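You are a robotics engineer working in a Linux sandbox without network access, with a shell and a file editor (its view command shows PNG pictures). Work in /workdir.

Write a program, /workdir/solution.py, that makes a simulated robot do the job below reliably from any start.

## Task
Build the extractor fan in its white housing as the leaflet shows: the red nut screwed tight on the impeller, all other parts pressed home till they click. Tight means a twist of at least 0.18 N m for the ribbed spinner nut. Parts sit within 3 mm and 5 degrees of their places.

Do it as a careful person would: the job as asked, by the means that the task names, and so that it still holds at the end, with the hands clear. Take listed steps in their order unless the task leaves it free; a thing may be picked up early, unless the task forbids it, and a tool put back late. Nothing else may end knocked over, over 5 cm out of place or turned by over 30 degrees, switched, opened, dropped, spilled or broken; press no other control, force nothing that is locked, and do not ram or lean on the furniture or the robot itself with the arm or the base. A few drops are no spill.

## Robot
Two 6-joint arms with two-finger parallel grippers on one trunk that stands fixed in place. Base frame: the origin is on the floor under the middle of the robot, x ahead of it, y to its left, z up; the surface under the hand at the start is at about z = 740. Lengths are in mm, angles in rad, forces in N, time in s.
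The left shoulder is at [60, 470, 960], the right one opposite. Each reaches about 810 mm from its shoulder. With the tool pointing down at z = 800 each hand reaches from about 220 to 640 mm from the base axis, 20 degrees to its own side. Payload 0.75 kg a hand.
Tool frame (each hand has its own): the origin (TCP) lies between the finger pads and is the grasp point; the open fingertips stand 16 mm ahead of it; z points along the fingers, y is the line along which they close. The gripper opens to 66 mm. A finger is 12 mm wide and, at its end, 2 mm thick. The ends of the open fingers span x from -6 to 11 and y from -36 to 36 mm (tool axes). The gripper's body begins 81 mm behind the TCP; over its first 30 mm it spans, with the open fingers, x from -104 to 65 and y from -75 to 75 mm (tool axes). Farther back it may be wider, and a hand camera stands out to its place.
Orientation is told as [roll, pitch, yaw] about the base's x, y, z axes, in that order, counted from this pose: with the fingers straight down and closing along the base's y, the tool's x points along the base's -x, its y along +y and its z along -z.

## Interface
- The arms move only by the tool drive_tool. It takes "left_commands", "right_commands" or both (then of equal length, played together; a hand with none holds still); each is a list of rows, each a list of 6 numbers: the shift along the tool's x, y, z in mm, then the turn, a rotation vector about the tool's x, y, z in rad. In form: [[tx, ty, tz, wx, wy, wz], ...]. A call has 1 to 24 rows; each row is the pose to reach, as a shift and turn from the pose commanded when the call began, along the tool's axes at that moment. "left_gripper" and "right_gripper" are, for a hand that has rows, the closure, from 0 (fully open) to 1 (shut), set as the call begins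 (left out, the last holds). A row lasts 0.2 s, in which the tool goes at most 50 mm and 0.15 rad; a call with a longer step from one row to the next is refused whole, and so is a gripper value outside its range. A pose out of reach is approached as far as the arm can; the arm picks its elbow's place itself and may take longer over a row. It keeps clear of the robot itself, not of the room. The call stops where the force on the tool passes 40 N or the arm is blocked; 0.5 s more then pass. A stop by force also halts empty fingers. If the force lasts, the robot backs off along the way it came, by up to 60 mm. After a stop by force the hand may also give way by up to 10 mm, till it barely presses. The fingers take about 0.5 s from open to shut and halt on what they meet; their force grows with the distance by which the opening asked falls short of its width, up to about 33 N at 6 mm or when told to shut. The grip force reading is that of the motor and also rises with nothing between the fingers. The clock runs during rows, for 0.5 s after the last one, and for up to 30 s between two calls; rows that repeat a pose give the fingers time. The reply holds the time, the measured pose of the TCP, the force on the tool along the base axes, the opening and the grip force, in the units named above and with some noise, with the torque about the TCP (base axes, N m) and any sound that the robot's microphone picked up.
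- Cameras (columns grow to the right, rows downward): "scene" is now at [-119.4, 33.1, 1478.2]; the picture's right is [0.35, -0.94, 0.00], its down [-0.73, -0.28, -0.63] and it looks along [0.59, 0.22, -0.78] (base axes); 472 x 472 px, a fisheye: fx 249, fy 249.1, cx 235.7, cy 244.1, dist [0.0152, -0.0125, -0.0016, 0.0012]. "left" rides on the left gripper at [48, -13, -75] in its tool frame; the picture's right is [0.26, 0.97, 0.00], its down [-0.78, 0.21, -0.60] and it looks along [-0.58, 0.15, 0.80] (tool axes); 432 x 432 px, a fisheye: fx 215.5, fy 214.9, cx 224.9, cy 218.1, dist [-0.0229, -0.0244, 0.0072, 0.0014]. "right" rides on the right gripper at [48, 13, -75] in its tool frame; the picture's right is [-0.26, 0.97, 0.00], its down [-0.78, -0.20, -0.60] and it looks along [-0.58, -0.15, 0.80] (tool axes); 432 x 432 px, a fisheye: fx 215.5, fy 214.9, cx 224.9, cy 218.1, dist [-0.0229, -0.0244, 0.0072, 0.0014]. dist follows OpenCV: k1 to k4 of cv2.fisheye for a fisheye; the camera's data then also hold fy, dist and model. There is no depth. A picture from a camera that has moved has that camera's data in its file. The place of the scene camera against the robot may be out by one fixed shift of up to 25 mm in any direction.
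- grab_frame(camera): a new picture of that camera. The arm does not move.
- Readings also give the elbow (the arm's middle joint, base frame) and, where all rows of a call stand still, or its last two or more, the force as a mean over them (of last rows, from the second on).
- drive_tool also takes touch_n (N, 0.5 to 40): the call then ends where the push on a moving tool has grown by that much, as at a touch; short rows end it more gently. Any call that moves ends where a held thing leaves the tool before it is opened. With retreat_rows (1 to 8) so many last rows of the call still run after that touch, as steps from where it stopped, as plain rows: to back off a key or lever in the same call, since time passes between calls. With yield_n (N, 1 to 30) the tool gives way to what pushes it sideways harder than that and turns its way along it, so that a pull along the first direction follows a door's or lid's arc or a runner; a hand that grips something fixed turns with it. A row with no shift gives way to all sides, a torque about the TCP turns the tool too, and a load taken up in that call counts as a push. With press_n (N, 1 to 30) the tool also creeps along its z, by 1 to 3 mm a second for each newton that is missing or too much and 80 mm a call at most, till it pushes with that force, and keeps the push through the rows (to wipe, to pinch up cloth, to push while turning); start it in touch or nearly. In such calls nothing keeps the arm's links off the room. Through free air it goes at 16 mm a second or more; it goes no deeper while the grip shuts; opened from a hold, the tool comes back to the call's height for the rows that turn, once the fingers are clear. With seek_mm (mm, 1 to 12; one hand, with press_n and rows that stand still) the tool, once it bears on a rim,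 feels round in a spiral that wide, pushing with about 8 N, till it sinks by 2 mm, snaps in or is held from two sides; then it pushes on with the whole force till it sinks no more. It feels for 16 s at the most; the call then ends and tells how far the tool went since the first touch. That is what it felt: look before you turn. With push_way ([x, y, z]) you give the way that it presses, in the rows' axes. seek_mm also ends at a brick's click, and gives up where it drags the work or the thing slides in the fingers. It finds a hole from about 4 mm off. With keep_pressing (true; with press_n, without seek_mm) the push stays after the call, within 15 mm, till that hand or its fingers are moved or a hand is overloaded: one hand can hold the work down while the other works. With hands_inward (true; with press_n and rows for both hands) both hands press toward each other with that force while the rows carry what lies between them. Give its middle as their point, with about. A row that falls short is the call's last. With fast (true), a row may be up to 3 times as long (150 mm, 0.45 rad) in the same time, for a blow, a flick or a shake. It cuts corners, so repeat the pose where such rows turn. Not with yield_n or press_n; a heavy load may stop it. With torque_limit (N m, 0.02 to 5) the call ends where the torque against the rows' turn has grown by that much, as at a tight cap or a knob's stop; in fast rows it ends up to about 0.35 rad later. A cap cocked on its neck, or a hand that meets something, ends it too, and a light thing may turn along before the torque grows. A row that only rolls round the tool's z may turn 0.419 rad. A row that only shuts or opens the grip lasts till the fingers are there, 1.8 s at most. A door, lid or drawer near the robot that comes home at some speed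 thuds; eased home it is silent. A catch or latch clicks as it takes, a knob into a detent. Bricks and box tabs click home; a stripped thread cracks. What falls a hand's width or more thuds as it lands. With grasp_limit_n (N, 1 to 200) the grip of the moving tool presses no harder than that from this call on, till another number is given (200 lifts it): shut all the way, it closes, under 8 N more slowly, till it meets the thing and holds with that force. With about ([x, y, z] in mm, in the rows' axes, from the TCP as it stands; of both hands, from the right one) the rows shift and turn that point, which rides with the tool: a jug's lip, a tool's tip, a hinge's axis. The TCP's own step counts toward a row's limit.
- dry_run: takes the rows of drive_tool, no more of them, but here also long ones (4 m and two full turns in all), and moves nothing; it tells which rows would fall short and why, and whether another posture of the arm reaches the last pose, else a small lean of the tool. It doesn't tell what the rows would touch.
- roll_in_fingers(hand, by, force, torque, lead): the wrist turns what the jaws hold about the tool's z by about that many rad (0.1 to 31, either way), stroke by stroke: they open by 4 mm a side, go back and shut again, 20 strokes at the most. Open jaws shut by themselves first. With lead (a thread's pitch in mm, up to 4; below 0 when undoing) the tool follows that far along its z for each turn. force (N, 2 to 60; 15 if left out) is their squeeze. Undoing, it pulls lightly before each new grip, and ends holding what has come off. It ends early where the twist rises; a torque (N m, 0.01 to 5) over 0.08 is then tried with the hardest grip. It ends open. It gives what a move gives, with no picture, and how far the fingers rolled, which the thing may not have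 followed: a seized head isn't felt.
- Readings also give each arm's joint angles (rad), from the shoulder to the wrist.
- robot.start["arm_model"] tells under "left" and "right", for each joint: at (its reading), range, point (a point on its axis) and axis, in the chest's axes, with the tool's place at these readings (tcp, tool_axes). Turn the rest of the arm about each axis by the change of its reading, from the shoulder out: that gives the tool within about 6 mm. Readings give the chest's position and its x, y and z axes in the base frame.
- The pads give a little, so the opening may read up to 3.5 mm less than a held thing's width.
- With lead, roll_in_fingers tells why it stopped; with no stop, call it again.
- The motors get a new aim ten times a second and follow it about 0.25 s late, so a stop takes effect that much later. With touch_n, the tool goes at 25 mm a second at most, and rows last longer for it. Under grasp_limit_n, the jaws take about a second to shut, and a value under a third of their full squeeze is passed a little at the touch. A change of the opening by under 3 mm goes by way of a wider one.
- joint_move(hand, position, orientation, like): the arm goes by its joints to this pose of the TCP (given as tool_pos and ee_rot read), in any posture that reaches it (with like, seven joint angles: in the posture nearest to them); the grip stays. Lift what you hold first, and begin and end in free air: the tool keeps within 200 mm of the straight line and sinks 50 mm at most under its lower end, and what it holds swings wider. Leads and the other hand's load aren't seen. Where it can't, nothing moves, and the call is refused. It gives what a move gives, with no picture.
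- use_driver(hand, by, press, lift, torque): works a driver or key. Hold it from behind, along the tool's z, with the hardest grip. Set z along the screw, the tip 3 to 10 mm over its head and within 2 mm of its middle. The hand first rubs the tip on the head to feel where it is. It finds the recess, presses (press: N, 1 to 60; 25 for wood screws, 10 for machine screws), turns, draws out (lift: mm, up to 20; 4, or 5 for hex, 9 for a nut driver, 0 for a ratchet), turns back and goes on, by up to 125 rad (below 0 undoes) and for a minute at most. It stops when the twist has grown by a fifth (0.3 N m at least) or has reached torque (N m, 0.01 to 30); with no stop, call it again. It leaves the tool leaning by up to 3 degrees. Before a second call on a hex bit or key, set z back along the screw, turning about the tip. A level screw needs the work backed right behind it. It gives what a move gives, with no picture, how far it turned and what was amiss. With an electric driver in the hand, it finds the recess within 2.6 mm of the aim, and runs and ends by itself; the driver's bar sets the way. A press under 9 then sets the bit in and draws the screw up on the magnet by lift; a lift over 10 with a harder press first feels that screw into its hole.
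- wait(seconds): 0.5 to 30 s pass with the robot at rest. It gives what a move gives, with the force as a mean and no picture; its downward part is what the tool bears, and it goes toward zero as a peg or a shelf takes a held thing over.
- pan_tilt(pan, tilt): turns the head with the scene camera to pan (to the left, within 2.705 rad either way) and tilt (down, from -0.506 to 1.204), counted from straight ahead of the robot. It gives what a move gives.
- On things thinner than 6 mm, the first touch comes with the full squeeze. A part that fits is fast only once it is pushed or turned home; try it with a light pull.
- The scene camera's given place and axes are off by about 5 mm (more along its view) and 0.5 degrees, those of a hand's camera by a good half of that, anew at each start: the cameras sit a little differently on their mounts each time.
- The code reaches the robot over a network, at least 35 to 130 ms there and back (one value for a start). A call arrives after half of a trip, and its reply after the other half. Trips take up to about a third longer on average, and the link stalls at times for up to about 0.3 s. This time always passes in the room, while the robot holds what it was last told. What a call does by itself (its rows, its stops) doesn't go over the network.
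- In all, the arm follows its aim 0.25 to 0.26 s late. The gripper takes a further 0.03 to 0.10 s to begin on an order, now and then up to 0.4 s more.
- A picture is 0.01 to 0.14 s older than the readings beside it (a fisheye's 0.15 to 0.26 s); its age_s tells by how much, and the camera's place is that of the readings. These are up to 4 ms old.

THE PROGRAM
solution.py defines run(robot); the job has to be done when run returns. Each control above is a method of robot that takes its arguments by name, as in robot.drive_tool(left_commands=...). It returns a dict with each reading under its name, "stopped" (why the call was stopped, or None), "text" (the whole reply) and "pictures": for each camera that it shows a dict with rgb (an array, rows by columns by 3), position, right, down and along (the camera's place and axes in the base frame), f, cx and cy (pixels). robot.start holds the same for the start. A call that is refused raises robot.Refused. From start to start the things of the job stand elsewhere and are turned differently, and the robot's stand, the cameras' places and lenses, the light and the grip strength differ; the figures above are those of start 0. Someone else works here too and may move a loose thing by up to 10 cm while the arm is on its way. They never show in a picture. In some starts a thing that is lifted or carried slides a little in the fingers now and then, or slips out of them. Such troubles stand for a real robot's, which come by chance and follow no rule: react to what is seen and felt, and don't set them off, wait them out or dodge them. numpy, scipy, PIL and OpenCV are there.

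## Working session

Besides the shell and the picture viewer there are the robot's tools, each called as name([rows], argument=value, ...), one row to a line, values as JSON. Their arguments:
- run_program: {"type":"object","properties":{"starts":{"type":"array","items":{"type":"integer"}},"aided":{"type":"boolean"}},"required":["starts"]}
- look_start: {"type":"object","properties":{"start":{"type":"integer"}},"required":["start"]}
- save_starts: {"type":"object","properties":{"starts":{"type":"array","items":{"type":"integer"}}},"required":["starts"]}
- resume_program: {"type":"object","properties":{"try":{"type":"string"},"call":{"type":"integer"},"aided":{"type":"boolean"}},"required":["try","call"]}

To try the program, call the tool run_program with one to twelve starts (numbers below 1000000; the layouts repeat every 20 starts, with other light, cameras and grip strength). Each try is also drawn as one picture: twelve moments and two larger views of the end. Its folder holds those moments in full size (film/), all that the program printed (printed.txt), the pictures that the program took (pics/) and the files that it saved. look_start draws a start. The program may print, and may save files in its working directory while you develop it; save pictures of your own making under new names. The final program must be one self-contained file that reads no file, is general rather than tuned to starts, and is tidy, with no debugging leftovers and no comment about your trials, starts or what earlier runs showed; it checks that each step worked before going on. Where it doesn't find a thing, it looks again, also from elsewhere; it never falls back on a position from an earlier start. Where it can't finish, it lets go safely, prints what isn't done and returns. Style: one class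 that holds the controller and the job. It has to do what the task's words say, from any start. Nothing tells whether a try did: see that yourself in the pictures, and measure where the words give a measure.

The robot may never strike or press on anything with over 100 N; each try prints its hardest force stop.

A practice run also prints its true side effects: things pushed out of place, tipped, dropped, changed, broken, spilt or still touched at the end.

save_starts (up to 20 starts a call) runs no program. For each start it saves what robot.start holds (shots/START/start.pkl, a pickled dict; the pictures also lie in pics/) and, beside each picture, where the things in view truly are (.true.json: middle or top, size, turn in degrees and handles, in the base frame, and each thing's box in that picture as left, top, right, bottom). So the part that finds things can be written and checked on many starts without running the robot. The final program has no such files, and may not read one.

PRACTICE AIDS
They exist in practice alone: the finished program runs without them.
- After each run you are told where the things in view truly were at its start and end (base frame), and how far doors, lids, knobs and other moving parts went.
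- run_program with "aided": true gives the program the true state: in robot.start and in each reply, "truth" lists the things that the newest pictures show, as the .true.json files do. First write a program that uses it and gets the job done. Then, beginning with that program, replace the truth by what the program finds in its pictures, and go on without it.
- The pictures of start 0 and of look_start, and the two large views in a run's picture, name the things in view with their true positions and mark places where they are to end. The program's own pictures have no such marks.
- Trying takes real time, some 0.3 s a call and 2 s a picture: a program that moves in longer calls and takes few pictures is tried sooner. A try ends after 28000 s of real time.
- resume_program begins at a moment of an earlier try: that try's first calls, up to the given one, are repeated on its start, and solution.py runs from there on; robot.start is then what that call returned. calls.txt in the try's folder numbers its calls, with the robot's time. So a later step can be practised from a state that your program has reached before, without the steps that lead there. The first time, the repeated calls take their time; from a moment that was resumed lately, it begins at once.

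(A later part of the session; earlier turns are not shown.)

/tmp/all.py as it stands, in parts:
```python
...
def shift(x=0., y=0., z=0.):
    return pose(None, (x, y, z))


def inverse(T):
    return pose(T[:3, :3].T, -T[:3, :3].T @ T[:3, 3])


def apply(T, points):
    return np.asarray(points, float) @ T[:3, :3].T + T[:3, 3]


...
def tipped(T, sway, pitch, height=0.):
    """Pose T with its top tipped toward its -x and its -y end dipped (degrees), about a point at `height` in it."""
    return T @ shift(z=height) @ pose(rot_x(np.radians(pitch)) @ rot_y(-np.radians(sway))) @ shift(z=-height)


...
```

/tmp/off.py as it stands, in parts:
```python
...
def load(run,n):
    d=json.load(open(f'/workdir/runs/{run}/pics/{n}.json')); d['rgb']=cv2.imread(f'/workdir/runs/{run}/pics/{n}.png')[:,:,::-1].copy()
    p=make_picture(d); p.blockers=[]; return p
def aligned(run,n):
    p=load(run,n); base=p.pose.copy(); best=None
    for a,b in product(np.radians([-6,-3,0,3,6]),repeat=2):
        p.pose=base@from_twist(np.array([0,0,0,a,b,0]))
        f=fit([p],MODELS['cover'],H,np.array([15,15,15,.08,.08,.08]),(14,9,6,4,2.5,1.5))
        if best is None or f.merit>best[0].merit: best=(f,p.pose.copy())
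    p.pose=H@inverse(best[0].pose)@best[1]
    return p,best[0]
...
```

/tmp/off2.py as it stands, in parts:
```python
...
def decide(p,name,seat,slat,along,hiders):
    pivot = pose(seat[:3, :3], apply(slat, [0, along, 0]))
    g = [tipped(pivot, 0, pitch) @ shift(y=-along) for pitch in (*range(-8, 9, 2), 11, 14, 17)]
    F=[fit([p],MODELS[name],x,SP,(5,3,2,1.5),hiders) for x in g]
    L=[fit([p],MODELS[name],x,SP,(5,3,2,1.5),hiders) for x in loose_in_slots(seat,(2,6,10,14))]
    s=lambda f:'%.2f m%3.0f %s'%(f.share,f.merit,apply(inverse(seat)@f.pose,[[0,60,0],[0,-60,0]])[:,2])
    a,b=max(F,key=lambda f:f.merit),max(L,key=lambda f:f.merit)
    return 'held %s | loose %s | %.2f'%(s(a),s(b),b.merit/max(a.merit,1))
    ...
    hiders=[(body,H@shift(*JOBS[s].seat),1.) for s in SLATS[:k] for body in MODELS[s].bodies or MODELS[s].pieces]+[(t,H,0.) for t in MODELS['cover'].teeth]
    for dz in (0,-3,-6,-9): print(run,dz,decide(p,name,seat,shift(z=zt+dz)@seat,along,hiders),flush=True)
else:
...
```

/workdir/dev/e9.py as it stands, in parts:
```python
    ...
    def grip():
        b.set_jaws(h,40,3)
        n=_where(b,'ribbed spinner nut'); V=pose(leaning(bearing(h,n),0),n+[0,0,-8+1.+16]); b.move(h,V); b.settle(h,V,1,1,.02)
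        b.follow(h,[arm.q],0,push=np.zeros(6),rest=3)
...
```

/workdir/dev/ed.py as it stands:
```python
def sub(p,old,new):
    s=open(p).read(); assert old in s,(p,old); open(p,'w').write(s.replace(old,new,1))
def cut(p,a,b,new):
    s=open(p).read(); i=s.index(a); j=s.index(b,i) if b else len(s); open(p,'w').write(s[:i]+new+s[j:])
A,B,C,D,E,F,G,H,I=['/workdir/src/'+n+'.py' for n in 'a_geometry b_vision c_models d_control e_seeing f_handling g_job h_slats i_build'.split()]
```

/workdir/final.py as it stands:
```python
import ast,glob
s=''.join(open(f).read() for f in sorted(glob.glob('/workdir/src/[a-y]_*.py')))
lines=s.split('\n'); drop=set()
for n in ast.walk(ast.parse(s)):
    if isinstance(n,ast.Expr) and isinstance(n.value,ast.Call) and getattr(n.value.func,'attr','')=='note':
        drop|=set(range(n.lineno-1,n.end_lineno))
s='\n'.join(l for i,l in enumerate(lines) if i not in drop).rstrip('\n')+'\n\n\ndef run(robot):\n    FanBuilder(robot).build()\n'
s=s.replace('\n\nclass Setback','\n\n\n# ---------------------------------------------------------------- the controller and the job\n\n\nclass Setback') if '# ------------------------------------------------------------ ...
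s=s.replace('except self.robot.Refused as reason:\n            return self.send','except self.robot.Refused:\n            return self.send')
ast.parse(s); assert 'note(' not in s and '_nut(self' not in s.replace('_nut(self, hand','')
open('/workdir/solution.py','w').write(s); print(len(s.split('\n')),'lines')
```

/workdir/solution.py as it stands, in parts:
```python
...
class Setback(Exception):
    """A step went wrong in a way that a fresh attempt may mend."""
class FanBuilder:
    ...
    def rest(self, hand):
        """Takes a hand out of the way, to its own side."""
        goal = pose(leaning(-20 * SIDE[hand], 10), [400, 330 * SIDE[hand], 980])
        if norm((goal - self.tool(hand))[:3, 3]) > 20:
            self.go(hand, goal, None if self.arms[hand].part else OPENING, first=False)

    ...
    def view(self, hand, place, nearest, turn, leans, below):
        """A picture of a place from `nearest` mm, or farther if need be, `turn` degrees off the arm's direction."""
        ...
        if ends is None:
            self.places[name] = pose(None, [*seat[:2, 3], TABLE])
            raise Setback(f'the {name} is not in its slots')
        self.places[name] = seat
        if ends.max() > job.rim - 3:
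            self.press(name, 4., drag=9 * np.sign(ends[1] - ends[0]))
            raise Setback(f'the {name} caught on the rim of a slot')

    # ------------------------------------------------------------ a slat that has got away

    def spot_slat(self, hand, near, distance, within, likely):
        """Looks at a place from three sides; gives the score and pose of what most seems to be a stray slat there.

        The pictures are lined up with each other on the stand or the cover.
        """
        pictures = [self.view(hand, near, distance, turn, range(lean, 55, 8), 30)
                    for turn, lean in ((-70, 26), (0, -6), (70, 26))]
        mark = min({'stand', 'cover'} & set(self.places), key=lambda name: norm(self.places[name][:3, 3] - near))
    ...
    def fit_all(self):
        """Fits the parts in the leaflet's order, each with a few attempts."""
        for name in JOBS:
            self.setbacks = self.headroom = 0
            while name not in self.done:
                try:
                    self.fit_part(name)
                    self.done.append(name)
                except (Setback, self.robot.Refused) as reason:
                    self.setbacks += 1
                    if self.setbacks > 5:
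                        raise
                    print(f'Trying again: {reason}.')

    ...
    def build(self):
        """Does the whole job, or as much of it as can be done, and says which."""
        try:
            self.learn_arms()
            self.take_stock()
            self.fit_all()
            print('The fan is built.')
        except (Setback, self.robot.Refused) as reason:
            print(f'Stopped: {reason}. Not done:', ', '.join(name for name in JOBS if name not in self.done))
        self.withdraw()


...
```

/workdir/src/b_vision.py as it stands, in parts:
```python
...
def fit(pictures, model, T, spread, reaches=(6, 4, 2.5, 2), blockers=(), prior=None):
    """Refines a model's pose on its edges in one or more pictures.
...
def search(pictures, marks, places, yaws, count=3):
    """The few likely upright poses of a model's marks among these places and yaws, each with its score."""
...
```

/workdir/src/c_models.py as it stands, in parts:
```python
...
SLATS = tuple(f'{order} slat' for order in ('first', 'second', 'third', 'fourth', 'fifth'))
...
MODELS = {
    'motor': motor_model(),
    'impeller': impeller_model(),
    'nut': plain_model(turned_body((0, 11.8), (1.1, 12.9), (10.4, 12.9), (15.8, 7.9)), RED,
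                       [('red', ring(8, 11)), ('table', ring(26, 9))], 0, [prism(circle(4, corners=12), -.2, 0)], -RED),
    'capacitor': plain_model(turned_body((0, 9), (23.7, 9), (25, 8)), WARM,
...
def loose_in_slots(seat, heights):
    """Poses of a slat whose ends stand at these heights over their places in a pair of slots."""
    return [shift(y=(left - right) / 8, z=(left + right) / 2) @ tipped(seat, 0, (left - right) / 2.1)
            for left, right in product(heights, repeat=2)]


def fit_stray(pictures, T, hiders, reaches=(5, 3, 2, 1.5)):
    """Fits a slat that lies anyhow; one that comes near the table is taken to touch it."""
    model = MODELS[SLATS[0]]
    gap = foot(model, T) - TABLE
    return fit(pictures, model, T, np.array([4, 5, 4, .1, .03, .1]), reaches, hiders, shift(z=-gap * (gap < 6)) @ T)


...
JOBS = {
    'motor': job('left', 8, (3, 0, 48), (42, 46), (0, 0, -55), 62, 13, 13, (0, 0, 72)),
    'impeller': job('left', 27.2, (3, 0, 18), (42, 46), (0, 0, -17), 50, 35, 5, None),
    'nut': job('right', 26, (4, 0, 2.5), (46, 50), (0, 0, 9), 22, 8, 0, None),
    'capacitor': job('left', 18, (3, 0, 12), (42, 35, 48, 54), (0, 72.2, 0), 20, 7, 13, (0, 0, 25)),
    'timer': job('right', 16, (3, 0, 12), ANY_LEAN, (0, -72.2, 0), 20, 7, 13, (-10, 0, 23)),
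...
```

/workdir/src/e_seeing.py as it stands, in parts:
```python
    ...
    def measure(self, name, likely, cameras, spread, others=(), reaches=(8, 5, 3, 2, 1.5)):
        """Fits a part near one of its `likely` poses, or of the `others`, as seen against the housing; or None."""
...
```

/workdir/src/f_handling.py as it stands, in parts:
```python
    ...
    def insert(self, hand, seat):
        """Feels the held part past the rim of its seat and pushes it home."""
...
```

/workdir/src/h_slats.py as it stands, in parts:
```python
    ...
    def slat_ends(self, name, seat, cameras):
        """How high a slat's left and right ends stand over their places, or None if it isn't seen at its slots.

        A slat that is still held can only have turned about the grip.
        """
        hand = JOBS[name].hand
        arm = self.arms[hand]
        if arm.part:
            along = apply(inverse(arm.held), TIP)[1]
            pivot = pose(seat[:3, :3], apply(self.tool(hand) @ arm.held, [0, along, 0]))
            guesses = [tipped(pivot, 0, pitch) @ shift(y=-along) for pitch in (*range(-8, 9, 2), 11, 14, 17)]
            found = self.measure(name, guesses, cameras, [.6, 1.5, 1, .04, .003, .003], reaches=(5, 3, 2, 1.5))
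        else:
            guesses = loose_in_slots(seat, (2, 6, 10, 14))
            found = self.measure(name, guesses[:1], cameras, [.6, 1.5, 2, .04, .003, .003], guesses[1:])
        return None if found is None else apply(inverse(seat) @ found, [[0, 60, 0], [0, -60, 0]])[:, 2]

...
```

View /tmp/m5.png

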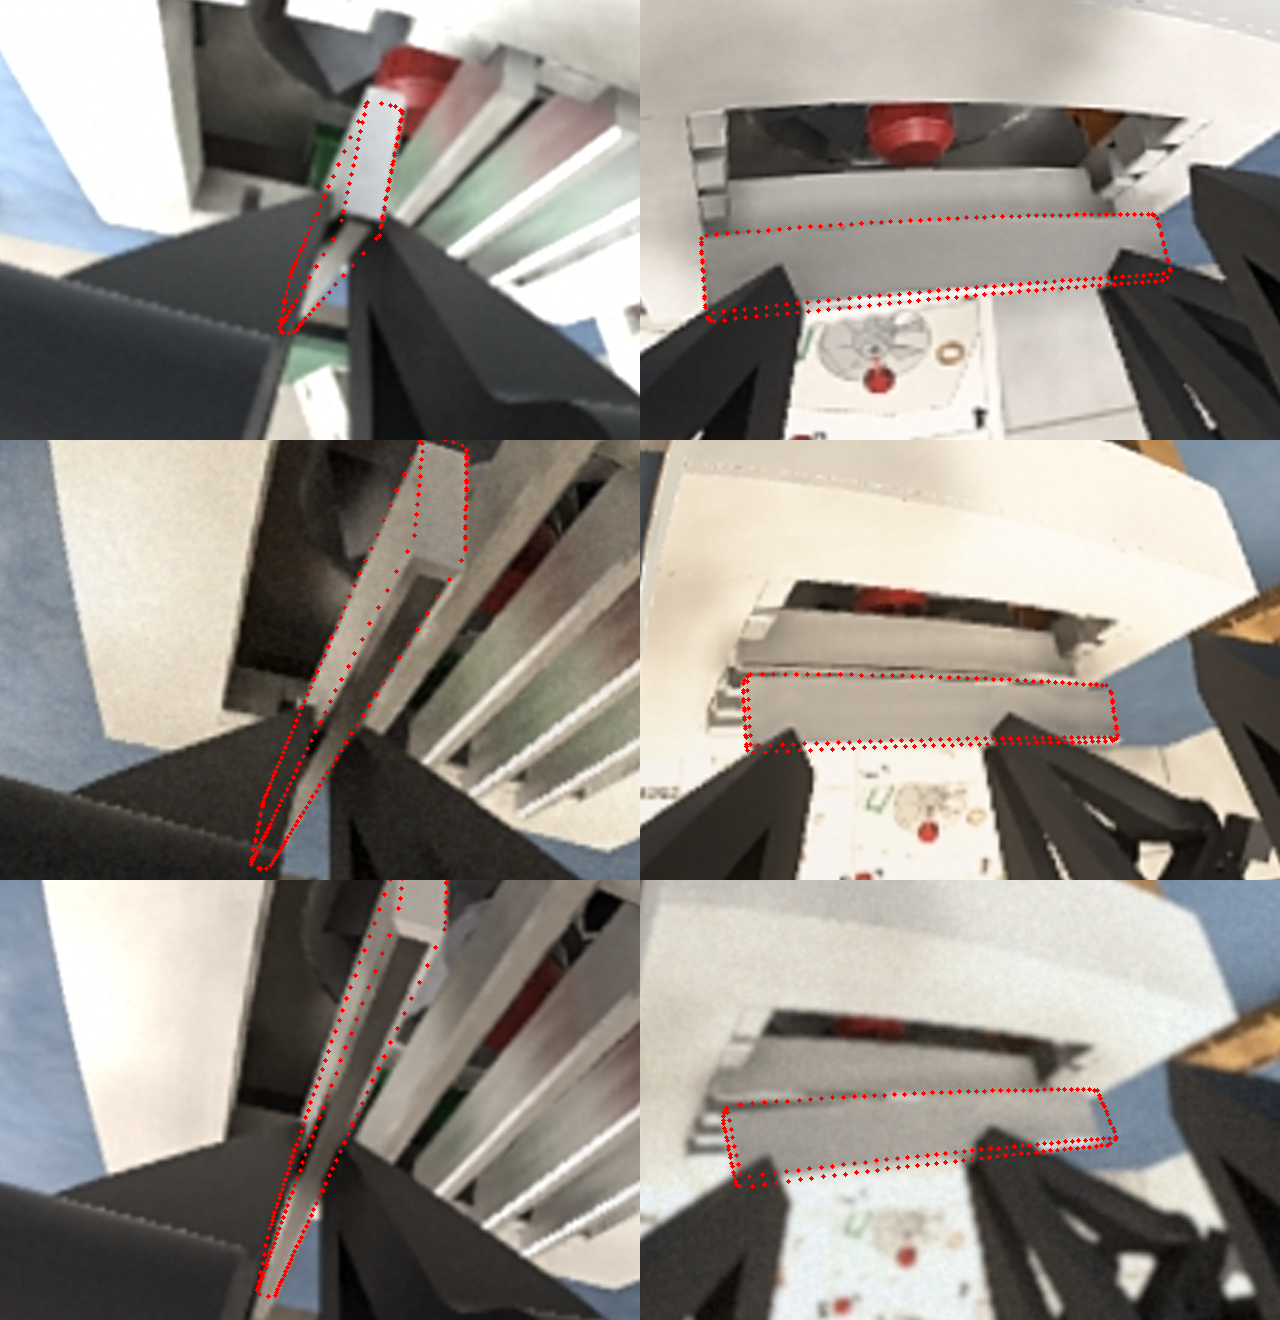

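```bash
cd /workdir; python3 - <<'E'
s=open('/tmp/off2.py').read()
s=s.replace("for x in loose_in_slots(seat,(2,6,10,14))]","for x in [shift(y=(l-r)/3.5,z=(l+r)/2)@tipped(seat,0,(l-r)/2.1) for l,r in ((13,0),(13,4),(0,13),(4,13))]]")
s=s.replace("    for dz in (0,-3,-6,-9): print(run,dz,decide(p,name,seat,shift(z=zt+dz)@seat,along,hiders),flush=True)",
"""    for sw in ((0,4) if k==3 else (8,14,18)):
      for dz in (0,-3,-6,-9): print(run,sw,dz,decide(p,name,tipped(seat,sw,0),shift(z=zt+dz)@tipped(seat,sw,0),along,hiders),flush=True)""")
open('/tmp/off2.py','w').write(s)
E
export OMP_NUM_THREADS=1; ( (timeout 40 python3 /tmp/off2.py bad > /tmp/o0.txt 2>&1; timeout 60 python3 /tmp/off2.py 077_start118 077_start119 077_start120 077_start122 077_start123 070_start{31,81,86,87,90,91,92} > /tmp/o1.txt 2>&1) & timeout 90 python3 /tmp/off2.py 075_start11{4,5,6,7} 073_start10{1,2,3,4,5,6,7} 076_start117 071_start91 072_start9{7,8} > /tmp/o2.txt 2>&1 & wait); cat /tmp/o0.txt; cat /tmp/o1.txt /tmp/o2.txt | tr '\n' '#' | sed 's/#        after/   after/g' | tr '#' '\n' > /tmp/all.txt; python3 - <<'E'
import re,numpy as np
n=0
for l in open('/tmp/all.txt'):
    m=re.search(r'held ([\d.]+) m *(\d+) \[(.*?)\] \| loose ([\d.]+) m *(\d+) \[(.*?)\] \| ([\d.]+)',l)
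    if not m: print(l.strip()[:100]); continue
    n+=1; a=np.array(m[3].split(),float); b=np.array(m[6].split(),float)
    if float(m[7])>.8 and (a.max()<10.5)!=(b.max()<10.5): print(l.strip())
print(n)
E
```

```text
086_start309 8 0 held 0.56 m 53 [13.5  2.1] | loose 0.56 m 53 [13.7  2.5] | 1.00
086_start309 8 -3 held 0.50 m 42 [12.6  2.1] | loose 0.56 m 53 [13.7  2.5] | 1.26
086_start309 8 -6 held 0.50 m 42 [5.1 5.1] | loose 0.56 m 53 [13.7  2.5] | 1.27
086_start309 8 -9 held 0.49 m 39 [4.9 5. ] | loose 0.56 m 53 [13.7  2.5] | 1.36
086_start309 14 0 held 0.52 m 46 [13.4  2.8] | loose 0.58 m 56 [13.9  3.4] | 1.22
086_start309 14 -3 held 0.43 m 31 [6.2 4.2] | loose 0.58 m 56 [13.9  3.4] | 1.83
086_start309 14 -6 held 0.54 m 49 [5.2 5. ] | loose 0.58 m 56 [13.9  3.4] | 1.14
086_start309 14 -9 held 0.51 m 44 [4.9 4.7] | loose 0.58 m 56 [13.9  3.4] | 1.28
086_start309 18 0 held 0.54 m 50 [13.5  3.3] | loose 0.53 m 47 [13.9  4. ] | 0.95
086_start309 18 -3 held 0.53 m 48 [4.9 4.7] | loose 0.53 m 47 [13.9  4. ] | 0.98
086_start309 18 -6 held 0.51 m 44 [4.8 4.1] | loose 0.53 m 47 [13.9  4. ] | 1.07
086_start309 18 -9 held 0.46 m 36 [4.8 4.8] | loose 0.53 m 47 [13.9  4. ] | 1.30
086_start308 0 0 held 0.65 m 84 [12.5 -0.9] | loose 0.64 m 74 [13.1 -0.3] | 0.88
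086_start308 0 -3 held 0.63 m 78 [12.2 -1.3] | loose 0.64 m 74 [13.1 -0.3] | 0.95
086_start308 0 -6 held 0.63 m 78 [11.8 -1.2] | loose 0.64 m 74 [13.1 -0.3] | 0.95
086_start308 0 -9 held 0.45 m 39 [7.8 7. ] | loose 0.64 m 74 [13.1 -0.3] | 1.88
086_start308 4 0 held 0.68 m 89 [13.3 -0.9] | loose 0.65 m 77 [13.9 -0.2] | 0.86
086_start308 4 -3 held 0.67 m 87 [13.2 -0.9] | loose 0.65 m 77 [13.9 -0.2] | 0.89
086_start308 4 -6 held 0.62 m 75 [12.9 -0.7] | loose 0.65 m 77 [13.9 -0.2] | 1.02
086_start308 4 -9 held 0.35 m 23 [3.9 7.8] | loose 0.65 m 77 [13.9 -0.2] | 3.40
082_start209 8 0 held 0.50 m 43 [13.1  1.7] | loose 0.47 m 38 [13.1  1.8] | 0.89
082_start209 8 -3 held 0.35 m 21 [9.4 2.4] | loose 0.47 m 38 [13.1  1.8] | 1.84
082_start209 8 -6 held 0.41 m 29 [5.3 4.7] | loose 0.47 m 38 [13.1  1.8] | 1.32
082_start209 8 -9 held 0.38 m 25 [5.2 4.1] | loose 0.47 m 38 [13.1  1.8] | 1.53
082_start209 14 0 held 0.53 m 46 [13.   2.2] | loose 0.45 m 34 [13.2  2.8] | 0.74
082_start209 14 -3 held 0.40 m 27 [4.4 9.4] | loose 0.45 m 34 [13.2  2.8] | 1.29
082_start209 14 -6 held 0.33 m 18 [5.4 5.6] | loose 0.45 m 34 [13.2  2.8] | 1.85
082_start209 14 -9 held 0.35 m 21 [5.2 5.5] | loose 0.45 m 34 [13.2  2.8] | 1.62
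082_start209 18 0 held 0.47 m 37 [13.1  3. ] | loose 0.47 m 38 [13.2  3.4] | 1.03
082_start209 18 -3 held 0.35 m 21 [5.5 3.8] | loose 0.47 m 38 [13.2  3.4] | 1.82
082_start209 18 -6 held 0.37 m 23 [5.4 5.2] | loose 0.47 m 38 [13.2  3.4] | 1.63
082_start209 18 -9 held 0.35 m 21 [5.5 5.6] | loose 0.47 m 38 [13.2  3.4] | 1.82
120 fifth held 0.52 m 24 [7.9 4.3] | loose 0.72 m 45 [14.4  2.9] | 1.90   after None
t92 fifth held 0.55 m 39 [3.6 3.6] | loose 0.50 m 32 [ 2.7 12.2] | 0.84   after [3.72 3.3 ]
115 first held 0.86 m 91 [12.8 11.6] | loose 0.87 m 89 [10.4  8.4] | 0.98
116 fifth held 0.49 m 40 [2.7 3.3] | loose 0.47 m 37 [ 3.4 13.1] | 0.92   after [2.52 3.19]
103 fifth held 0.44 m 24 [ 3.  -0.8] | loose 0.39 m 20 [ 3.  12.3] | 0.82   after [4.21 4.28]
148
```

```bash
cd /workdir/dev; cat > x.py <<'E'
from ed import *
sub(C, '''def fit_stray(pictures''', '''def on_one_rim(seat):
    """Poses of a slat with one end down in its slot and the other caught on the rim."""
    return [shift(y=(left - right) / 3.5, z=(left + right) / 2) @ tipped(seat, 0, (left - right) / 2.1)
            for left, right in ((13, 0), (13, 4), (0, 13), (4, 13))]


def fit_stray(pictures''')
sub(H, '''        A slat that is still held can only have turned about the grip.
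''', '''        A slat that is still held may have turned about the grip, or have caught on a rim wherever the grip is.
''')
sub(H, '''            found = self.measure(name, guesses, cameras, [.6, 1.5, 1, .04, .003, .003], reaches=(5, 3, 2, 1.5))
''', '''            guesses += on_one_rim(seat)
            found = self.measure(name, guesses, cameras, [.6, 1.5, 1, .04, .003, .003], reaches=(5, 3, 2, 1.5))
''')
E
python3 x.py; cd ..; cat > /tmp/off4.py <<'E'
import sys,json,pickle,cv2,re,glob
sys.path.insert(0,'/tmp'); sys.path.insert(0,'/workdir')
from off import *
def check(P,Hh):
    out=[]
    for name in SLATS:
        seat=Hh@shift(*JOBS[name].seat)
        hiders=[(b,Hh@shift(*JOBS[s].seat),1.) for s in SLATS if s!=name for b in MODELS[s].bodies or MODELS[s].pieces]+[(t,Hh,0.) for t in MODELS['cover'].teeth]
        f=fit(P,MODELS[name],shift(z=1)@seat,np.array([.6,1,1,.01,.003,.003]),(3,2,1.5),hiders)
        out.append('%.2f %3d z%4.1f'%(f.share,f.count,apply(inverse(seat)@f.pose,[[0,60,0],[0,-60,0]])[:,2].max()))
    return ' | '.join(out)
if sys.argv[1]=='bad':
    for n in ('1607_right','1439_right','1256_right','1215_left'):
        p,f=aligned('086_start309',n); print(n,check([p],H),flush=True)
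else:
  for run in sys.argv[1:]:
    d=pickle.load(open(f'/workdir/runs/{run}/dump.pkl','rb')); Hh=d['state']['housing']
    if 'fifth slat' not in d['state']['done']: continue
    p=Record(**[q for q in d['pics'] if q['hand']=='right'][-1]); p.rgb=p.rgb.astype(np.float32)
    print(run[-3:],check([p],Hh),flush=True)
E
export OMP_NUM_THREADS=1; (timeout 40 python3 /tmp/off4.py bad > /tmp/o0.txt 2>&1 & timeout 40 python3 /tmp/off4.py 077_start1{18,19,20,22,23} 075_start11{4,5,6} 073_start10{1,2,3,4,5,6,7} 070_start{31,81,86,87,90,92} > /tmp/o1.txt 2>&1 & wait); cat /tmp/o0.txt /tmp/o1.txt; grep -n "def view" -A14 src/e_seeing.py
```

```text
1607_right 0.49  54 z 1.7 | 0.66  80 z 1.8 | 0.71  89 z 1.5 | 0.47  63 z 2.1 | 0.74 146 z 1.4
1439_right 0.33  27 z 2.0 | 0.40  36 z 1.8 | 0.24  24 z 2.3 | 0.47  48 z 1.0 | 0.41  77 z 2.1
1256_right 0.77  70 z 1.5 | 0.79  73 z 1.6 | 0.80  81 z 1.5 | 0.85 126 z 1.1 | 0.37  62 z 1.8
1215_left 0.70  85 z 1.1 | 0.80  97 z 1.1 | 0.72  88 z 0.9 | 0.72  88 z 1.3 | 0.24  34 z 1.0
118 0.43  21 z 1.1 | 0.65  42 z 2.5 | 0.71  70 z 2.5 | 0.63  66 z 2.4 | 0.52  84 z 0.6
119 0.49  35 z 1.6 | 0.79  67 z 2.2 | 0.75  67 z 2.4 | 0.62  65 z 2.1 | 0.46  75 z 2.2
120 0.35  22 z 0.6 | 0.79  52 z 0.9 | 0.70  57 z 0.5 | 0.80  91 z 0.8 | 0.68 136 z 1.2
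122 0.51  37 z 2.3 | 0.66  61 z 2.1 | 0.61  72 z 2.4 | 0.71  88 z 2.4 | 0.75 135 z 2.4
123 0.63  34 z 1.9 | 0.66  41 z 2.4 | 0.69  51 z 2.9 | 0.50  46 z 1.0 | 0.25  41 z 1.4
114 0.44  27 z 1.8 | 0.64  49 z 2.2 | 0.61  54 z 2.4 | 0.73  70 z 2.2 | 0.35  49 z 1.3
115 0.49  28 z 0.6 | 0.75  47 z 0.9 | 0.74  62 z 1.0 | 0.77  83 z 1.0 | 0.71 138 z 2.0
116 0.47  27 z 1.4 | 0.70  52 z 2.1 | 0.75  76 z 2.5 | 0.76  86 z 2.6 | 0.58 116 z 2.5
101 0.56  29 z 1.6 | 0.73  46 z 2.1 | 0.71  58 z 2.2 | 0.67  72 z 2.2 | 0.51  84 z 2.2
102 0.50  37 z 1.4 | 0.68  63 z 1.7 | 0.69  68 z 1.7 | 0.73  74 z 1.8 | 0.62  93 z 1.8
103 0.38  20 z 1.2 | 0.49  33 z 1.2 | 0.42  36 z 1.5 | 0.39  37 z 1.2 | 0.35  60 z 0.8
105 0.45  27 z 0.9 | 0.83  62 z 1.5 | 0.72  72 z 1.5 | 0.65  69 z 1.7 | 0.52  85 z 0.7
106 0.40  25 z 1.5 | 0.65  53 z 2.5 | 0.62  61 z 2.5 | 0.78  83 z 2.4 | 0.41  66 z 0.8
107 0.51  20 z 1.8 | 0.75  48 z 2.4 | 0.62  62 z 2.6 | 0.76  84 z 2.6 | 0.56  92 z 2.4
t31 0.34  16 z 1.4 | 0.61  37 z 2.1 | 0.59  45 z 2.4 | 0.62  66 z 2.4 | 0.45  73 z-0.1
t81 0.36  23 z 1.5 | 0.64  54 z 1.9 | 0.62  60 z 1.9 | 0.61  61 z 1.9 | 0.39  58 z 0.4
t86 0.36  19 z 1.6 | 0.62  45 z 1.9 | 0.60  56 z 2.3 | 0.68  72 z 2.1 | 0.45  74 z 2.3
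t87 0.32  20 z 0.9 | 0.66  52 z 2.5 | 0.38  38 z 0.4 | 0.44  47 z 0.1 | 0.37  62 z 2.8
t92 0.47  20 z 1.2 | 0.86  69 z 2.8 | 0.72  72 z 2.7 | 0.50  58 z 2.1 | 0.56  99 z 3.2
14:    def viewpoint(self, hand, target, distance, axes, below=0.):
15-        """The tool pose with these axes whose camera sees `target` from that far, `below` degrees under its axis."""
16-        camera = pose(axes) @ self.arms[hand].mount
17-        sight = rotation(np.radians(below) * axes[:, 1]) @ camera[:3, 2]
18-        return pose(axes, target - distance * sight - camera[:3, 3])
19-
20-    def drawn_in(self, hand, goal):
21-        """A pose, shifted toward the shoulder as far as the arm needs it."""
22-        poses = [shift(*way * unit(SHOULDER[hand] - goal[:3, 3])[:2]) @ goal for way in range(0, 200, 5)]
23-        return next((T for T in poses if self.reachable(hand, T)), goal)
24-
25-    def sight_housing(self, picture, rough):
26-        """Fits the housing in a picture and keeps the camera's pose against it for the calibration."""
27-        T, loose = self.housing, np.array([30, 30, 30, .2, .2, .2])
28-        if rough:
--
162:    def view(self, hand, place, nearest, turn, leans, below):
163-        """A picture of a place from `nearest` mm, or farther if need be, `turn` degrees off the arm's direction."""
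164-        goals = [self.viewpoint(hand, place, far, leaning(bearing(hand, place) + turn, lean), below)
165-                 for far in range(nearest, 331, 30) for lean in leans]
166-        direct = [T for T in goals if self.reachable(hand, T)] if len(leans) > 1 else []
167-        goals = direct + [self.drawn_in(hand, T) for T in goals]
168-        goals = [shift(x=max(BASE_EDGE + 15 - T[0, 3], 0)) @ T for T in goals]
169-        self.go(hand, next((T for T in goals if self.room(T, OPENING, self.obstacles()) > 20), goals[-1]), OPENING)
170-        return self.look(hand)
171-
172-    def look_around(self, name, closely=False):
173-        """Looks for a thing about where it was last seen, or `closely` at its sides. Tells whether it was found."""
174-        place, nearest = np.r_[self.places[name][:2, 3], TABLE], 180 if closely else 300 if name == 'cover' else 240
175-        hand = min(HANDS, key=lambda option: norm(place - SHOULDER[option]) + 1e3 * bool(self.arms[option].part))
176-        views = ((-50, 20, 10), (0, 5, 16), (50, 20, 10)) if closely else ((-15, 5, 16), (20, 5, 16))
```

```bash
cd /workdir/dev; grep -n "setbacks" ../src/*.py | cut -c1-170; cat > x.py <<'E'
from ed import *
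sub(H, '''    # ------------------------------------------------------------ a slat that has got away
''', '''    def inspect_grille(self):
        """Makes sure that all slats are there, by looking along them so that none can be taken for its neighbour."""
        self.rest('right')
        unseen, spread = SLATS, [.6, 1, 1, .01, .003, .003]
        for distance in (200, 260):
            self.view('left', apply(self.housing, [0, 0, 40]), distance, -70, range(26, 55, 8), 30)
            unseen = [name for name in unseen
                      if self.measure(name, [self.places[name]], ['left'], spread, reaches=(3, 2, 1.5)) is None]
            if not unseen:
                return
        self.done = [name for name in self.done if name not in unseen]
        raise Setback('the grille is not complete')

    # ------------------------------------------------------------ a slat that has got away
''')
sub(I, '''            self.fit_all()
''', '''            self.fit_all()
            self.inspect_grille()
''')
sub(I, "self.setbacks > 5", "self.setbacks > 7")
E
python3 x.py; cd ..; python3 final.py; python3 dev/lint.py; diff bak/final_086.py solution.py; sed -i "s/('1607_right','1439_right','1256_right','1215_left')/('1195_left','1205_left','1215_left','1259_right','1269_right')/; s/shift(z=1)@seat/seat/" /tmp/off4.py; OMP_NUM_THREADS=1 timeout 30 python3 /tmp/off4.py bad
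```

```text
../src/d_control.py:12:        self.setbacks = 0
../src/e_seeing.py:119:        falls = FALLS.get(name, []) if self.setbacks else []
../src/e_seeing.py:209:        looks = [self.look_on_housing] if name in JOBS and self.setbacks else []
../src/e_seeing.py:219:        if name in self.places and name in FALLS and self.setbacks and not raised(name, self.places[name]):
../src/e_seeing.py:237:        views = product((170, 200, 230, 270), np.roll((60, 75, 45, 90, 30), -2 * self.setbacks), (37, 45, 30, 20))
../src/f_handling.py:294:            arm.then = self.free_place(hand) if self.setbacks else None
../src/g_job.py:117:        if self.setbacks:
../src/i_build.py:18:        if self.setbacks and not any(arm.part for arm in self.arms.values()):
../src/i_build.py:51:            self.setbacks = self.headroom = 0
../src/i_build.py:60:                    self.setbacks += 1
../src/i_build.py:61:                    if self.setbacks > 5:
2259 lines
unused top []
unused meth ['__init__']
unknown self set()
unused fields []
759a760,765
> def on_one_rim(seat):
>     """Poses of a slat with one end down in its slot and the other caught on the rim."""
>     return [shift(y=(left - right) / 3.5, z=(left + right) / 2) @ tipped(seat, 0, (left - right) / 2.1)
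>             for left, right in ((13, 0), (13, 4), (0, 13), (4, 13))]
> 
> 
1937c1943
<         A slat that is still held can only have turned about the grip.
---
>         A slat that is still held may have turned about the grip, or have caught on a rim wherever the grip is.
1944a1951
>             guesses += on_one_rim(seat)
2024a2032,2044
>     def inspect_grille(self):
>         """Makes sure that all slats are there, by looking along them so that none can be taken for its neighbour."""
>         self.rest('right')
>         unseen, spread = SLATS, [.6, 1, 1, .01, .003, .003]
>         for distance in (200, 260):
>             self.view('left', apply(self.housing, [0, 0, 40]), distance, -70, range(26, 55, 8), 30)
>             unseen = [name for name in unseen
>                       if self.measure(name, [self.places[name]], ['left'], spread, reaches=(3, 2, 1.5)) is None]
>             if not unseen:
>                 return
>         self.done = [name for name in self.done if name not in unseen]
>         raise Setback('the grille is not complete')
> 
2210c2230
<                     if self.setbacks > 5:
---
>                     if self.setbacks > 7:
2229a2250
>             self.inspect_grille()
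1195_left 0.83  92 z 0.9 | 0.78  87 z 0.5 | 0.68  74 z 0.2 | 0.54  61 z-0.3 | 0.25  30 z 0.3
1205_left 0.83  85 z 0.7 | 0.76  78 z 0.5 | 0.81  81 z 0.2 | 0.70  73 z 0.3 | 0.27  31 z-0.1
1215_left 0.74  90 z 0.6 | 0.78  95 z 0.7 | 0.70  85 z 0.5 | 0.68  83 z 0.6 | 0.29  40 z-0.2
1259_right 0.70  71 z 1.0 | 0.71  71 z 1.0 | 0.50  51 z 0.4 | 0.36  39 z 0.1 | 0.33  36 z-0.1
1269_right 0.74  49 z 0.8 | 0.93 101 z 0.7 | 0.83 109 z 0.6 | 0.56  72 z 0.2 | 0.17  25 z 0.0
```

run_program(starts=[309,329,328,311,312,313,314,315])

```text
start 309: the program ran to its end; ended at 1538 s after 1109 calls; force stops 2, the hardest at 40 N; side effects: none; picture: runs/087_start309/film.png
truly, at the start (base frame, mm): fan impeller middle [620.0, 240.0, 753.0], turned -80.0 degrees; fan motor middle [513.0, 134.0, 776.0], turned -71.0 degrees; ribbed spinner nut middle [397.0, -253.0, 748.0], turned -79.0 degrees; capacitor middle [516.0, -436.0, 752.0], turned -98.0 degrees; timer module middle [632.0, -430.0, 752.0], turned -112.0 degrees; switch module middle [717.0, -394.0, 752.0], turned -102.0 degrees; fan cover middle [588.0, -231.0, 761.0], turned -68.0 degrees; grille slat middle [565.0, 393.0, 760.0], turned -99.0 degrees; grille slat middle [593.0, 389.0, 760.0], turned -99.0 degrees; grille slat middle [620.0, 384.0, 760.0], turned -99.0 degrees; grille slat middle [648.0, 379.0, 760.0], turned -99.0 degrees; grille slat middle [675.0, 375.0, 760.0], turned -99.0 degrees
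truly, at the end (base frame, mm): fan impeller middle [581.0, 1.0, 801.0], turned -139.0 degrees; ribbed spinner nut middle [580.0, 0.0, 822.0], turned -158.0 degrees; timer module middle [580.0, -72.0, 818.0], turned -90.0 degrees; fan cover middle [580.0, 0.0, 827.0], turned -90.0 degrees; grille slat middle [618.0, 0.0, 846.0], turned -90.0 degrees; grille slat middle [599.0, 0.0, 846.0], turned 90.0 degrees; grille slat middle [580.0, 0.0, 846.0], turned 90.0 degrees; grille slat middle [561.0, 0.0, 846.0], turned -90.0 degrees; grille slat middle [542.0, 0.0, 846.0], turned 90.0 degrees; slat stand middle [620.0, 384.0, 748.0], turned -100.0 degrees
The fan is built.

start 329: the program ran to its end; ended at 1432 s after 1020 calls; force stops 1, the hardest at 40 N; side effects: none; picture: runs/087_start329/film.png
truly, at the start (base frame, mm): fan impeller middle [620.0, 240.0, 753.0], turned -80.0 degrees; fan motor middle [513.0, 134.0, 776.0], turned -71.0 degrees; ribbed spinner nut middle [397.0, -253.0, 748.0], turned -79.0 degrees; capacitor middle [516.0, -436.0, 752.0], turned -98.0 degrees; switch module middle [717.0, -394.0, 752.0], turned -102.0 degrees; fan cover middle [588.0, -231.0, 761.0], turned -68.0 degrees; grille slat middle [565.0, 393.0, 760.0], turned -99.0 degrees; grille slat middle [593.0, 389.0, 760.0], turned -99.0 degrees; grille slat middle [620.0, 384.0, 760.0], turned -99.0 degrees; grille slat middle [648.0, 379.0, 760.0], turned -99.0 degrees; grille slat middle [675.0, 375.0, 760.0], turned -99.0 degrees
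truly, at the end (base frame, mm): fan impeller middle [581.0, 1.0, 801.0], turned -146.0 degrees; ribbed spinner nut middle [580.0, 0.0, 822.0], turned -172.0 degrees; timer module middle [580.0, -72.0, 818.0], turned -90.0 degrees; fan cover middle [580.0, 0.0, 827.0], turned -90.0 degrees; grille slat middle [618.0, 0.0, 846.0], turned -90.0 degrees; grille slat middle [599.0, 0.0, 846.0], turned 90.0 degrees; grille slat middle [580.0, 0.0, 846.0], turned -90.0 degrees; grille slat middle [561.0, 0.0, 846.0], turned 90.0 degrees; grille slat middle [542.0, 0.0, 846.0], turned -90.0 degrees; slat stand middle [624.0, 384.0, 748.0], turned -99.0 degrees
The fan is built.

start 328: the program ran to its end; ended at 1728 s after 1228 calls; force stops 0; side effects: none; picture: runs/087_start328/film.png
truly, at the start (base frame, mm): fan impeller middle [555.0, 232.0, 753.0], turned -86.0 degrees; fan motor middle [451.0, 178.0, 776.0], turned -79.0 degrees; ribbed spinner nut middle [491.0, -397.0, 748.0], turned -116.0 degrees; capacitor middle [434.0, -290.0, 752.0], turned -112.0 degrees; timer module middle [590.0, -433.0, 752.0], turned -109.0 degrees; switch module middle [775.0, -362.0, 752.0], turned -121.0 degrees; fan cover middle [575.0, -225.0, 761.0], turned -74.0 degrees; grille slat middle [549.0, 373.0, 760.0], turned -91.0 degrees; grille slat middle [577.0, 372.0, 760.0], turned -91.0 degrees; grille slat middle [605.0, 371.0, 760.0], turned -91.0 degrees; grille slat middle [633.0, 371.0, 760.0], turned -91.0 degrees; grille slat middle [661.0, 370.0, 760.0], turned -91.0 degrees
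truly, at the end (base frame, mm): fan impeller middle [581.0, 1.0, 801.0], turned -123.0 degrees; ribbed spinner nut middle [580.0, 0.0, 822.0], turned -160.0 degrees; timer module middle [580.0, -72.0, 819.0], turned -90.0 degrees; fan cover middle [580.0, 0.0, 827.0], turned -90.0 degrees; grille slat middle [618.0, 0.0, 846.0], turned -90.0 degrees; grille slat middle [599.0, 0.0, 846.0], turned -90.0 degrees; grille slat middle [580.0, 0.0, 846.0], turned -90.0 degrees; grille slat middle [561.0, 0.0, 846.0], turned -90.0 degrees; grille slat middle [542.0, 0.0, 846.0], turned -90.0 degrees; slat stand middle [604.0, 371.0, 748.0], turned -92.0 degrees
Trying again: the fifth slat caught on the rim of a slot.
The fan is built.

start 311: the program ran to its end; ended at 1579 s after 1118 calls; force stops 0; side effects: none; picture: runs/087_start311/film.png
truly, at the start (base frame, mm): fan impeller middle [616.0, 177.0, 753.0], turned -109.0 degrees; fan motor middle [416.0, 152.0, 776.0], turned -114.0 degrees; ribbed spinner nut middle [414.0, -354.0, 748.0], turned -85.0 degrees; timer module middle [746.0, -309.0, 752.0], turned -121.0 degrees; switch module middle [678.0, -299.0, 752.0], turned -101.0 degrees; fan cover middle [513.0, -229.0, 761.0], turned -90.0 degrees; grille slat middle [397.0, 332.0, 760.0], turned -93.0 degrees; grille slat middle [425.0, 330.0, 760.0], turned -93.0 degrees; grille slat middle [453.0, 329.0, 760.0], turned -93.0 degrees; grille slat middle [481.0, 327.0, 760.0], turned -93.0 degrees; grille slat middle [509.0, 326.0, 760.0], turned -93.0 degrees; slat stand middle [453.0, 329.0, 748.0], turned -93.0 degrees
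truly, at the end (base frame, mm): fan impeller middle [581.0, -1.0, 801.0], turned 133.0 degrees; ribbed spinner nut middle [580.0, 0.0, 822.0], turned 102.0 degrees; timer module middle [580.0, -72.0, 818.0], turned -90.0 degrees; fan cover middle [580.0, 0.0, 827.0], turned -90.0 degrees; grille slat middle [618.0, 0.0, 846.0], turned -90.0 degrees; grille slat middle [599.0, 0.0, 846.0], turned -90.0 degrees; grille slat middle [580.0, 0.0, 846.0], turned -90.0 degrees; grille slat middle [561.0, 0.0, 846.0], turned -90.0 degrees; grille slat middle [542.0, 0.0, 846.0], turned -90.0 degrees; slat stand middle [450.0, 329.0, 748.0], turned -93.0 degrees
The fan is built.

start 312: the program ran to its end; ended at 1581 s after 1083 calls; force stops 1, the hardest at 40 N; side effects: none; picture: runs/087_start312/film.png
truly, at the start (base frame, mm): fan impeller middle [603.0, 180.0, 753.0], turned -101.0 degrees; fan motor middle [386.0, 78.0, 776.0], turned -100.0 degrees; ribbed spinner nut middle [395.0, -245.0, 748.0], turned -118.0 degrees; capacitor middle [436.0, -382.0, 752.0], turned -112.0 degrees; timer module middle [724.0, -338.0, 752.0], turned -97.0 degrees; switch module middle [684.0, -419.0, 752.0], turned -94.0 degrees; fan cover middle [550.0, -216.0, 761.0], turned -85.0 degrees; grille slat middle [482.0, 368.0, 760.0], turned -111.0 degrees; grille slat middle [508.0, 358.0, 760.0], turned -111.0 degrees; grille slat middle [534.0, 348.0, 760.0], turned -111.0 degrees; grille slat middle [560.0, 338.0, 760.0], turned -111.0 degrees; grille slat middle [586.0, 327.0, 760.0], turned -111.0 degrees; slat stand middle [534.0, 348.0, 748.0], turned -111.0 degrees
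truly, at the end (base frame, mm): fan impeller middle [580.0, -1.0, 801.0], turned 106.0 degrees; ribbed spinner nut middle [580.0, 0.0, 822.0], turned -173.0 degrees; timer module middle [580.0, -72.0, 818.0], turned -89.0 degrees; fan cover middle [580.0, 0.0, 827.0], turned -90.0 degrees; grille slat middle [618.0, 0.0, 846.0], turned -90.0 degrees; grille slat middle [599.0, 0.0, 846.0], turned -90.0 degrees; grille slat middle [580.0, 0.0, 846.0], turned -90.0 degrees; grille slat middle [561.0, 0.0, 846.0], turned -90.0 degrees; grille slat middle [542.0, 0.0, 846.0], turned 90.0 degrees; slat stand middle [533.0, 348.0, 748.0], turned -111.0 degrees
The fan is built.

start 313: the program ran to its end; ended at 1504 s after 1069 calls; force stops 0; side effects: none; picture: runs/087_start313/film.png
truly, at the start (base frame, mm): fan impeller middle [589.0, 185.0, 753.0], turned -110.0 degrees; fan motor middle [414.0, 84.0, 776.0], turned -106.0 degrees; ribbed spinner nut middle [404.0, -359.0, 748.0], turned -65.0 degrees; capacitor middle [605.0, -389.0, 752.0], turned -101.0 degrees; timer module middle [758.0, -377.0, 752.0], turned -82.0 degrees; switch module middle [725.0, -301.0, 752.0], turned -93.0 degrees; fan cover middle [540.0, -247.0, 761.0], turned -87.0 degrees; grille slat middle [451.0, 323.0, 760.0], turned -65.0 degrees; grille slat middle [477.0, 335.0, 760.0], turned -65.0 degrees; grille slat middle [502.0, 346.0, 760.0], turned -65.0 degrees; grille slat middle [528.0, 358.0, 760.0], turned -65.0 degrees; grille slat middle [553.0, 370.0, 760.0], turned -65.0 degrees; slat stand middle [502.0, 346.0, 748.0], turned -65.0 degrees
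truly, at the end (base frame, mm): fan impeller middle [580.0, -1.0, 801.0], turned 112.0 degrees; ribbed spinner nut middle [580.0, 0.0, 822.0], turned 169.0 degrees; timer module middle [580.0, -72.0, 819.0], turned -89.0 degrees; fan cover middle [580.0, 0.0, 827.0], turned -90.0 degrees; grille slat middle [618.0, 0.0, 846.0], turned -90.0 degrees; grille slat middle [599.0, 0.0, 846.0], turned -90.0 degrees; grille slat middle [580.0, 0.0, 846.0], turned -90.0 degrees; grille slat middle [561.0, 0.0, 846.0], turned -90.0 degrees; grille slat middle [542.0, 0.0, 846.0], turned -90.0 degrees; slat stand middle [499.0, 345.0, 748.0], turned -65.0 degrees
The fan is built.

start 314: the program ran to its end; ended at 1491 s after 1094 calls; force stops 1, the hardest at 40 N; side effects: none; picture: runs/087_start314/film.png
truly, at the start (base frame, mm): fan impeller middle [662.0, 170.0, 753.0], turned -69.0 degrees; fan motor middle [475.0, 190.0, 776.0], turned -115.0 degrees; ribbed spinner nut middle [461.0, -403.0, 748.0], turned -112.0 degrees; capacitor middle [539.0, -419.0, 752.0], turned -112.0 degrees; timer module middle [744.0, -391.0, 752.0], turned -56.0 degrees; switch module middle [654.0, -404.0, 752.0], turned -104.0 degrees; fan cover middle [513.0, -213.0, 761.0], turned -109.0 degrees; grille slat middle [548.0, 389.0, 760.0], turned -87.0 degrees; grille slat middle [576.0, 390.0, 760.0], turned -87.0 degrees; grille slat middle [604.0, 391.0, 760.0], turned -87.0 degrees; grille slat middle [632.0, 393.0, 760.0], turned -87.0 degrees; grille slat middle [659.0, 394.0, 760.0], turned -87.0 degrees
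truly, at the end (base frame, mm): fan impeller middle [582.0, 1.0, 801.0], turned -147.0 degrees; ribbed spinner nut middle [580.0, 0.0, 822.0], turned -165.0 degrees; timer module middle [580.0, -72.0, 819.0], turned -89.0 degrees; fan cover middle [580.0, 0.0, 827.0], turned -90.0 degrees; grille slat middle [618.0, 0.0, 846.0], turned -90.0 degrees; grille slat middle [599.0, 0.0, 846.0], turned -90.0 degrees; grille slat middle [580.0, 0.0, 846.0], turned -90.0 degrees; grille slat middle [561.0, 0.0, 846.0], turned -90.0 degrees; grille slat middle [542.0, 0.0, 846.0], turned -90.0 degrees; slat stand middle [603.0, 391.0, 748.0], turned -88.0 degrees
The fan is built.

start 315: the program ran to its end; ended at 1537 s after 1109 calls; force stops 0; side effects: none; picture: runs/087_start315/film.png
truly, at the start (base frame, mm): fan impeller middle [610.0, 172.0, 753.0], turned -98.0 degrees; fan motor middle [371.0, 69.0, 776.0], turned -76.0 degrees; ribbed spinner nut middle [606.0, -375.0, 748.0], turned -118.0 degrees; capacitor middle [433.0, -293.0, 752.0], turned -129.0 degrees; timer module middle [552.0, -428.0, 752.0], turned -80.0 degrees; switch module middle [646.0, -434.0, 752.0], turned -83.0 degrees; fan cover middle [560.0, -236.0, 761.0], turned -93.0 degrees; grille slat middle [438.0, 313.0, 760.0], turned -70.0 degrees; grille slat middle [464.0, 322.0, 760.0], turned -70.0 degrees; grille slat middle [491.0, 332.0, 760.0], turned -70.0 degrees; grille slat middle [517.0, 341.0, 760.0], turned -70.0 degrees; grille slat middle [543.0, 351.0, 760.0], turned -70.0 degrees; slat stand middle [491.0, 332.0, 748.0], turned -70.0 degrees
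truly, at the end (base frame, mm): fan impeller middle [580.0, -2.0, 801.0], turned 97.0 degrees; ribbed spinner nut middle [580.0, 0.0, 822.0], turned 128.0 degrees; timer module middle [580.0, -72.0, 819.0], turned -90.0 degrees; fan cover middle [580.0, 0.0, 827.0], turned -90.0 degrees; grille slat middle [618.0, 0.0, 846.0], turned -90.0 degrees; grille slat middle [599.0, 0.0, 846.0], turned -90.0 degrees; grille slat middle [580.0, 0.0, 846.0], turned -90.0 degrees; grille slat middle [561.0, 0.0, 846.0], turned -90.0 degrees; grille slat middle [542.0, 0.0, 846.0], turned -90.0 degrees; slat stand middle [491.0, 332.0, 748.0], turned -71.0 degrees
The fan is built.
```

```bash
cd /workdir; cmp solution.py runs/087_start315/solution.py && echo "same as tested"; cp solution.py bak/final_087.py; grep -n -E "open\(|pickle|truth|self\.note|_RESUME|^import|^from|^class |^def run" solution.py; awk 'length>120' solution.py | wc -l; python3 - <<'E'
import cv2,glob,os,numpy as np
ims=[]
for s in (309,329,328,311,312,313,314,315):
    f=sorted(glob.glob(f'/workdir/runs/087_start{s}/pics/*_left.png'),key=lambda f:int(os.path.basename(f).split('_')[0]))[-1]
    im=cv2.imread(f); cv2.putText(im,str(s),(4,22),0,.8,(0,0,255),2); ims.append(im)
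cv2.imwrite('/tmp/m6.png',np.vstack([np.hstack(ims[:4]),np.hstack(ims[4:])]))
E
```

```text
same as tested
5:import re
6:from contextlib import suppress
7:from functools import lru_cache
8:from itertools import product
9:from types import SimpleNamespace as Record
11:import cv2
12:import numpy as np
13:from scipy.spatial import KDTree
14:from scipy.spatial.transform import Rotation
840:class Setback(Exception):
844:class FanBuilder:
2257:def run(robot):
0
```

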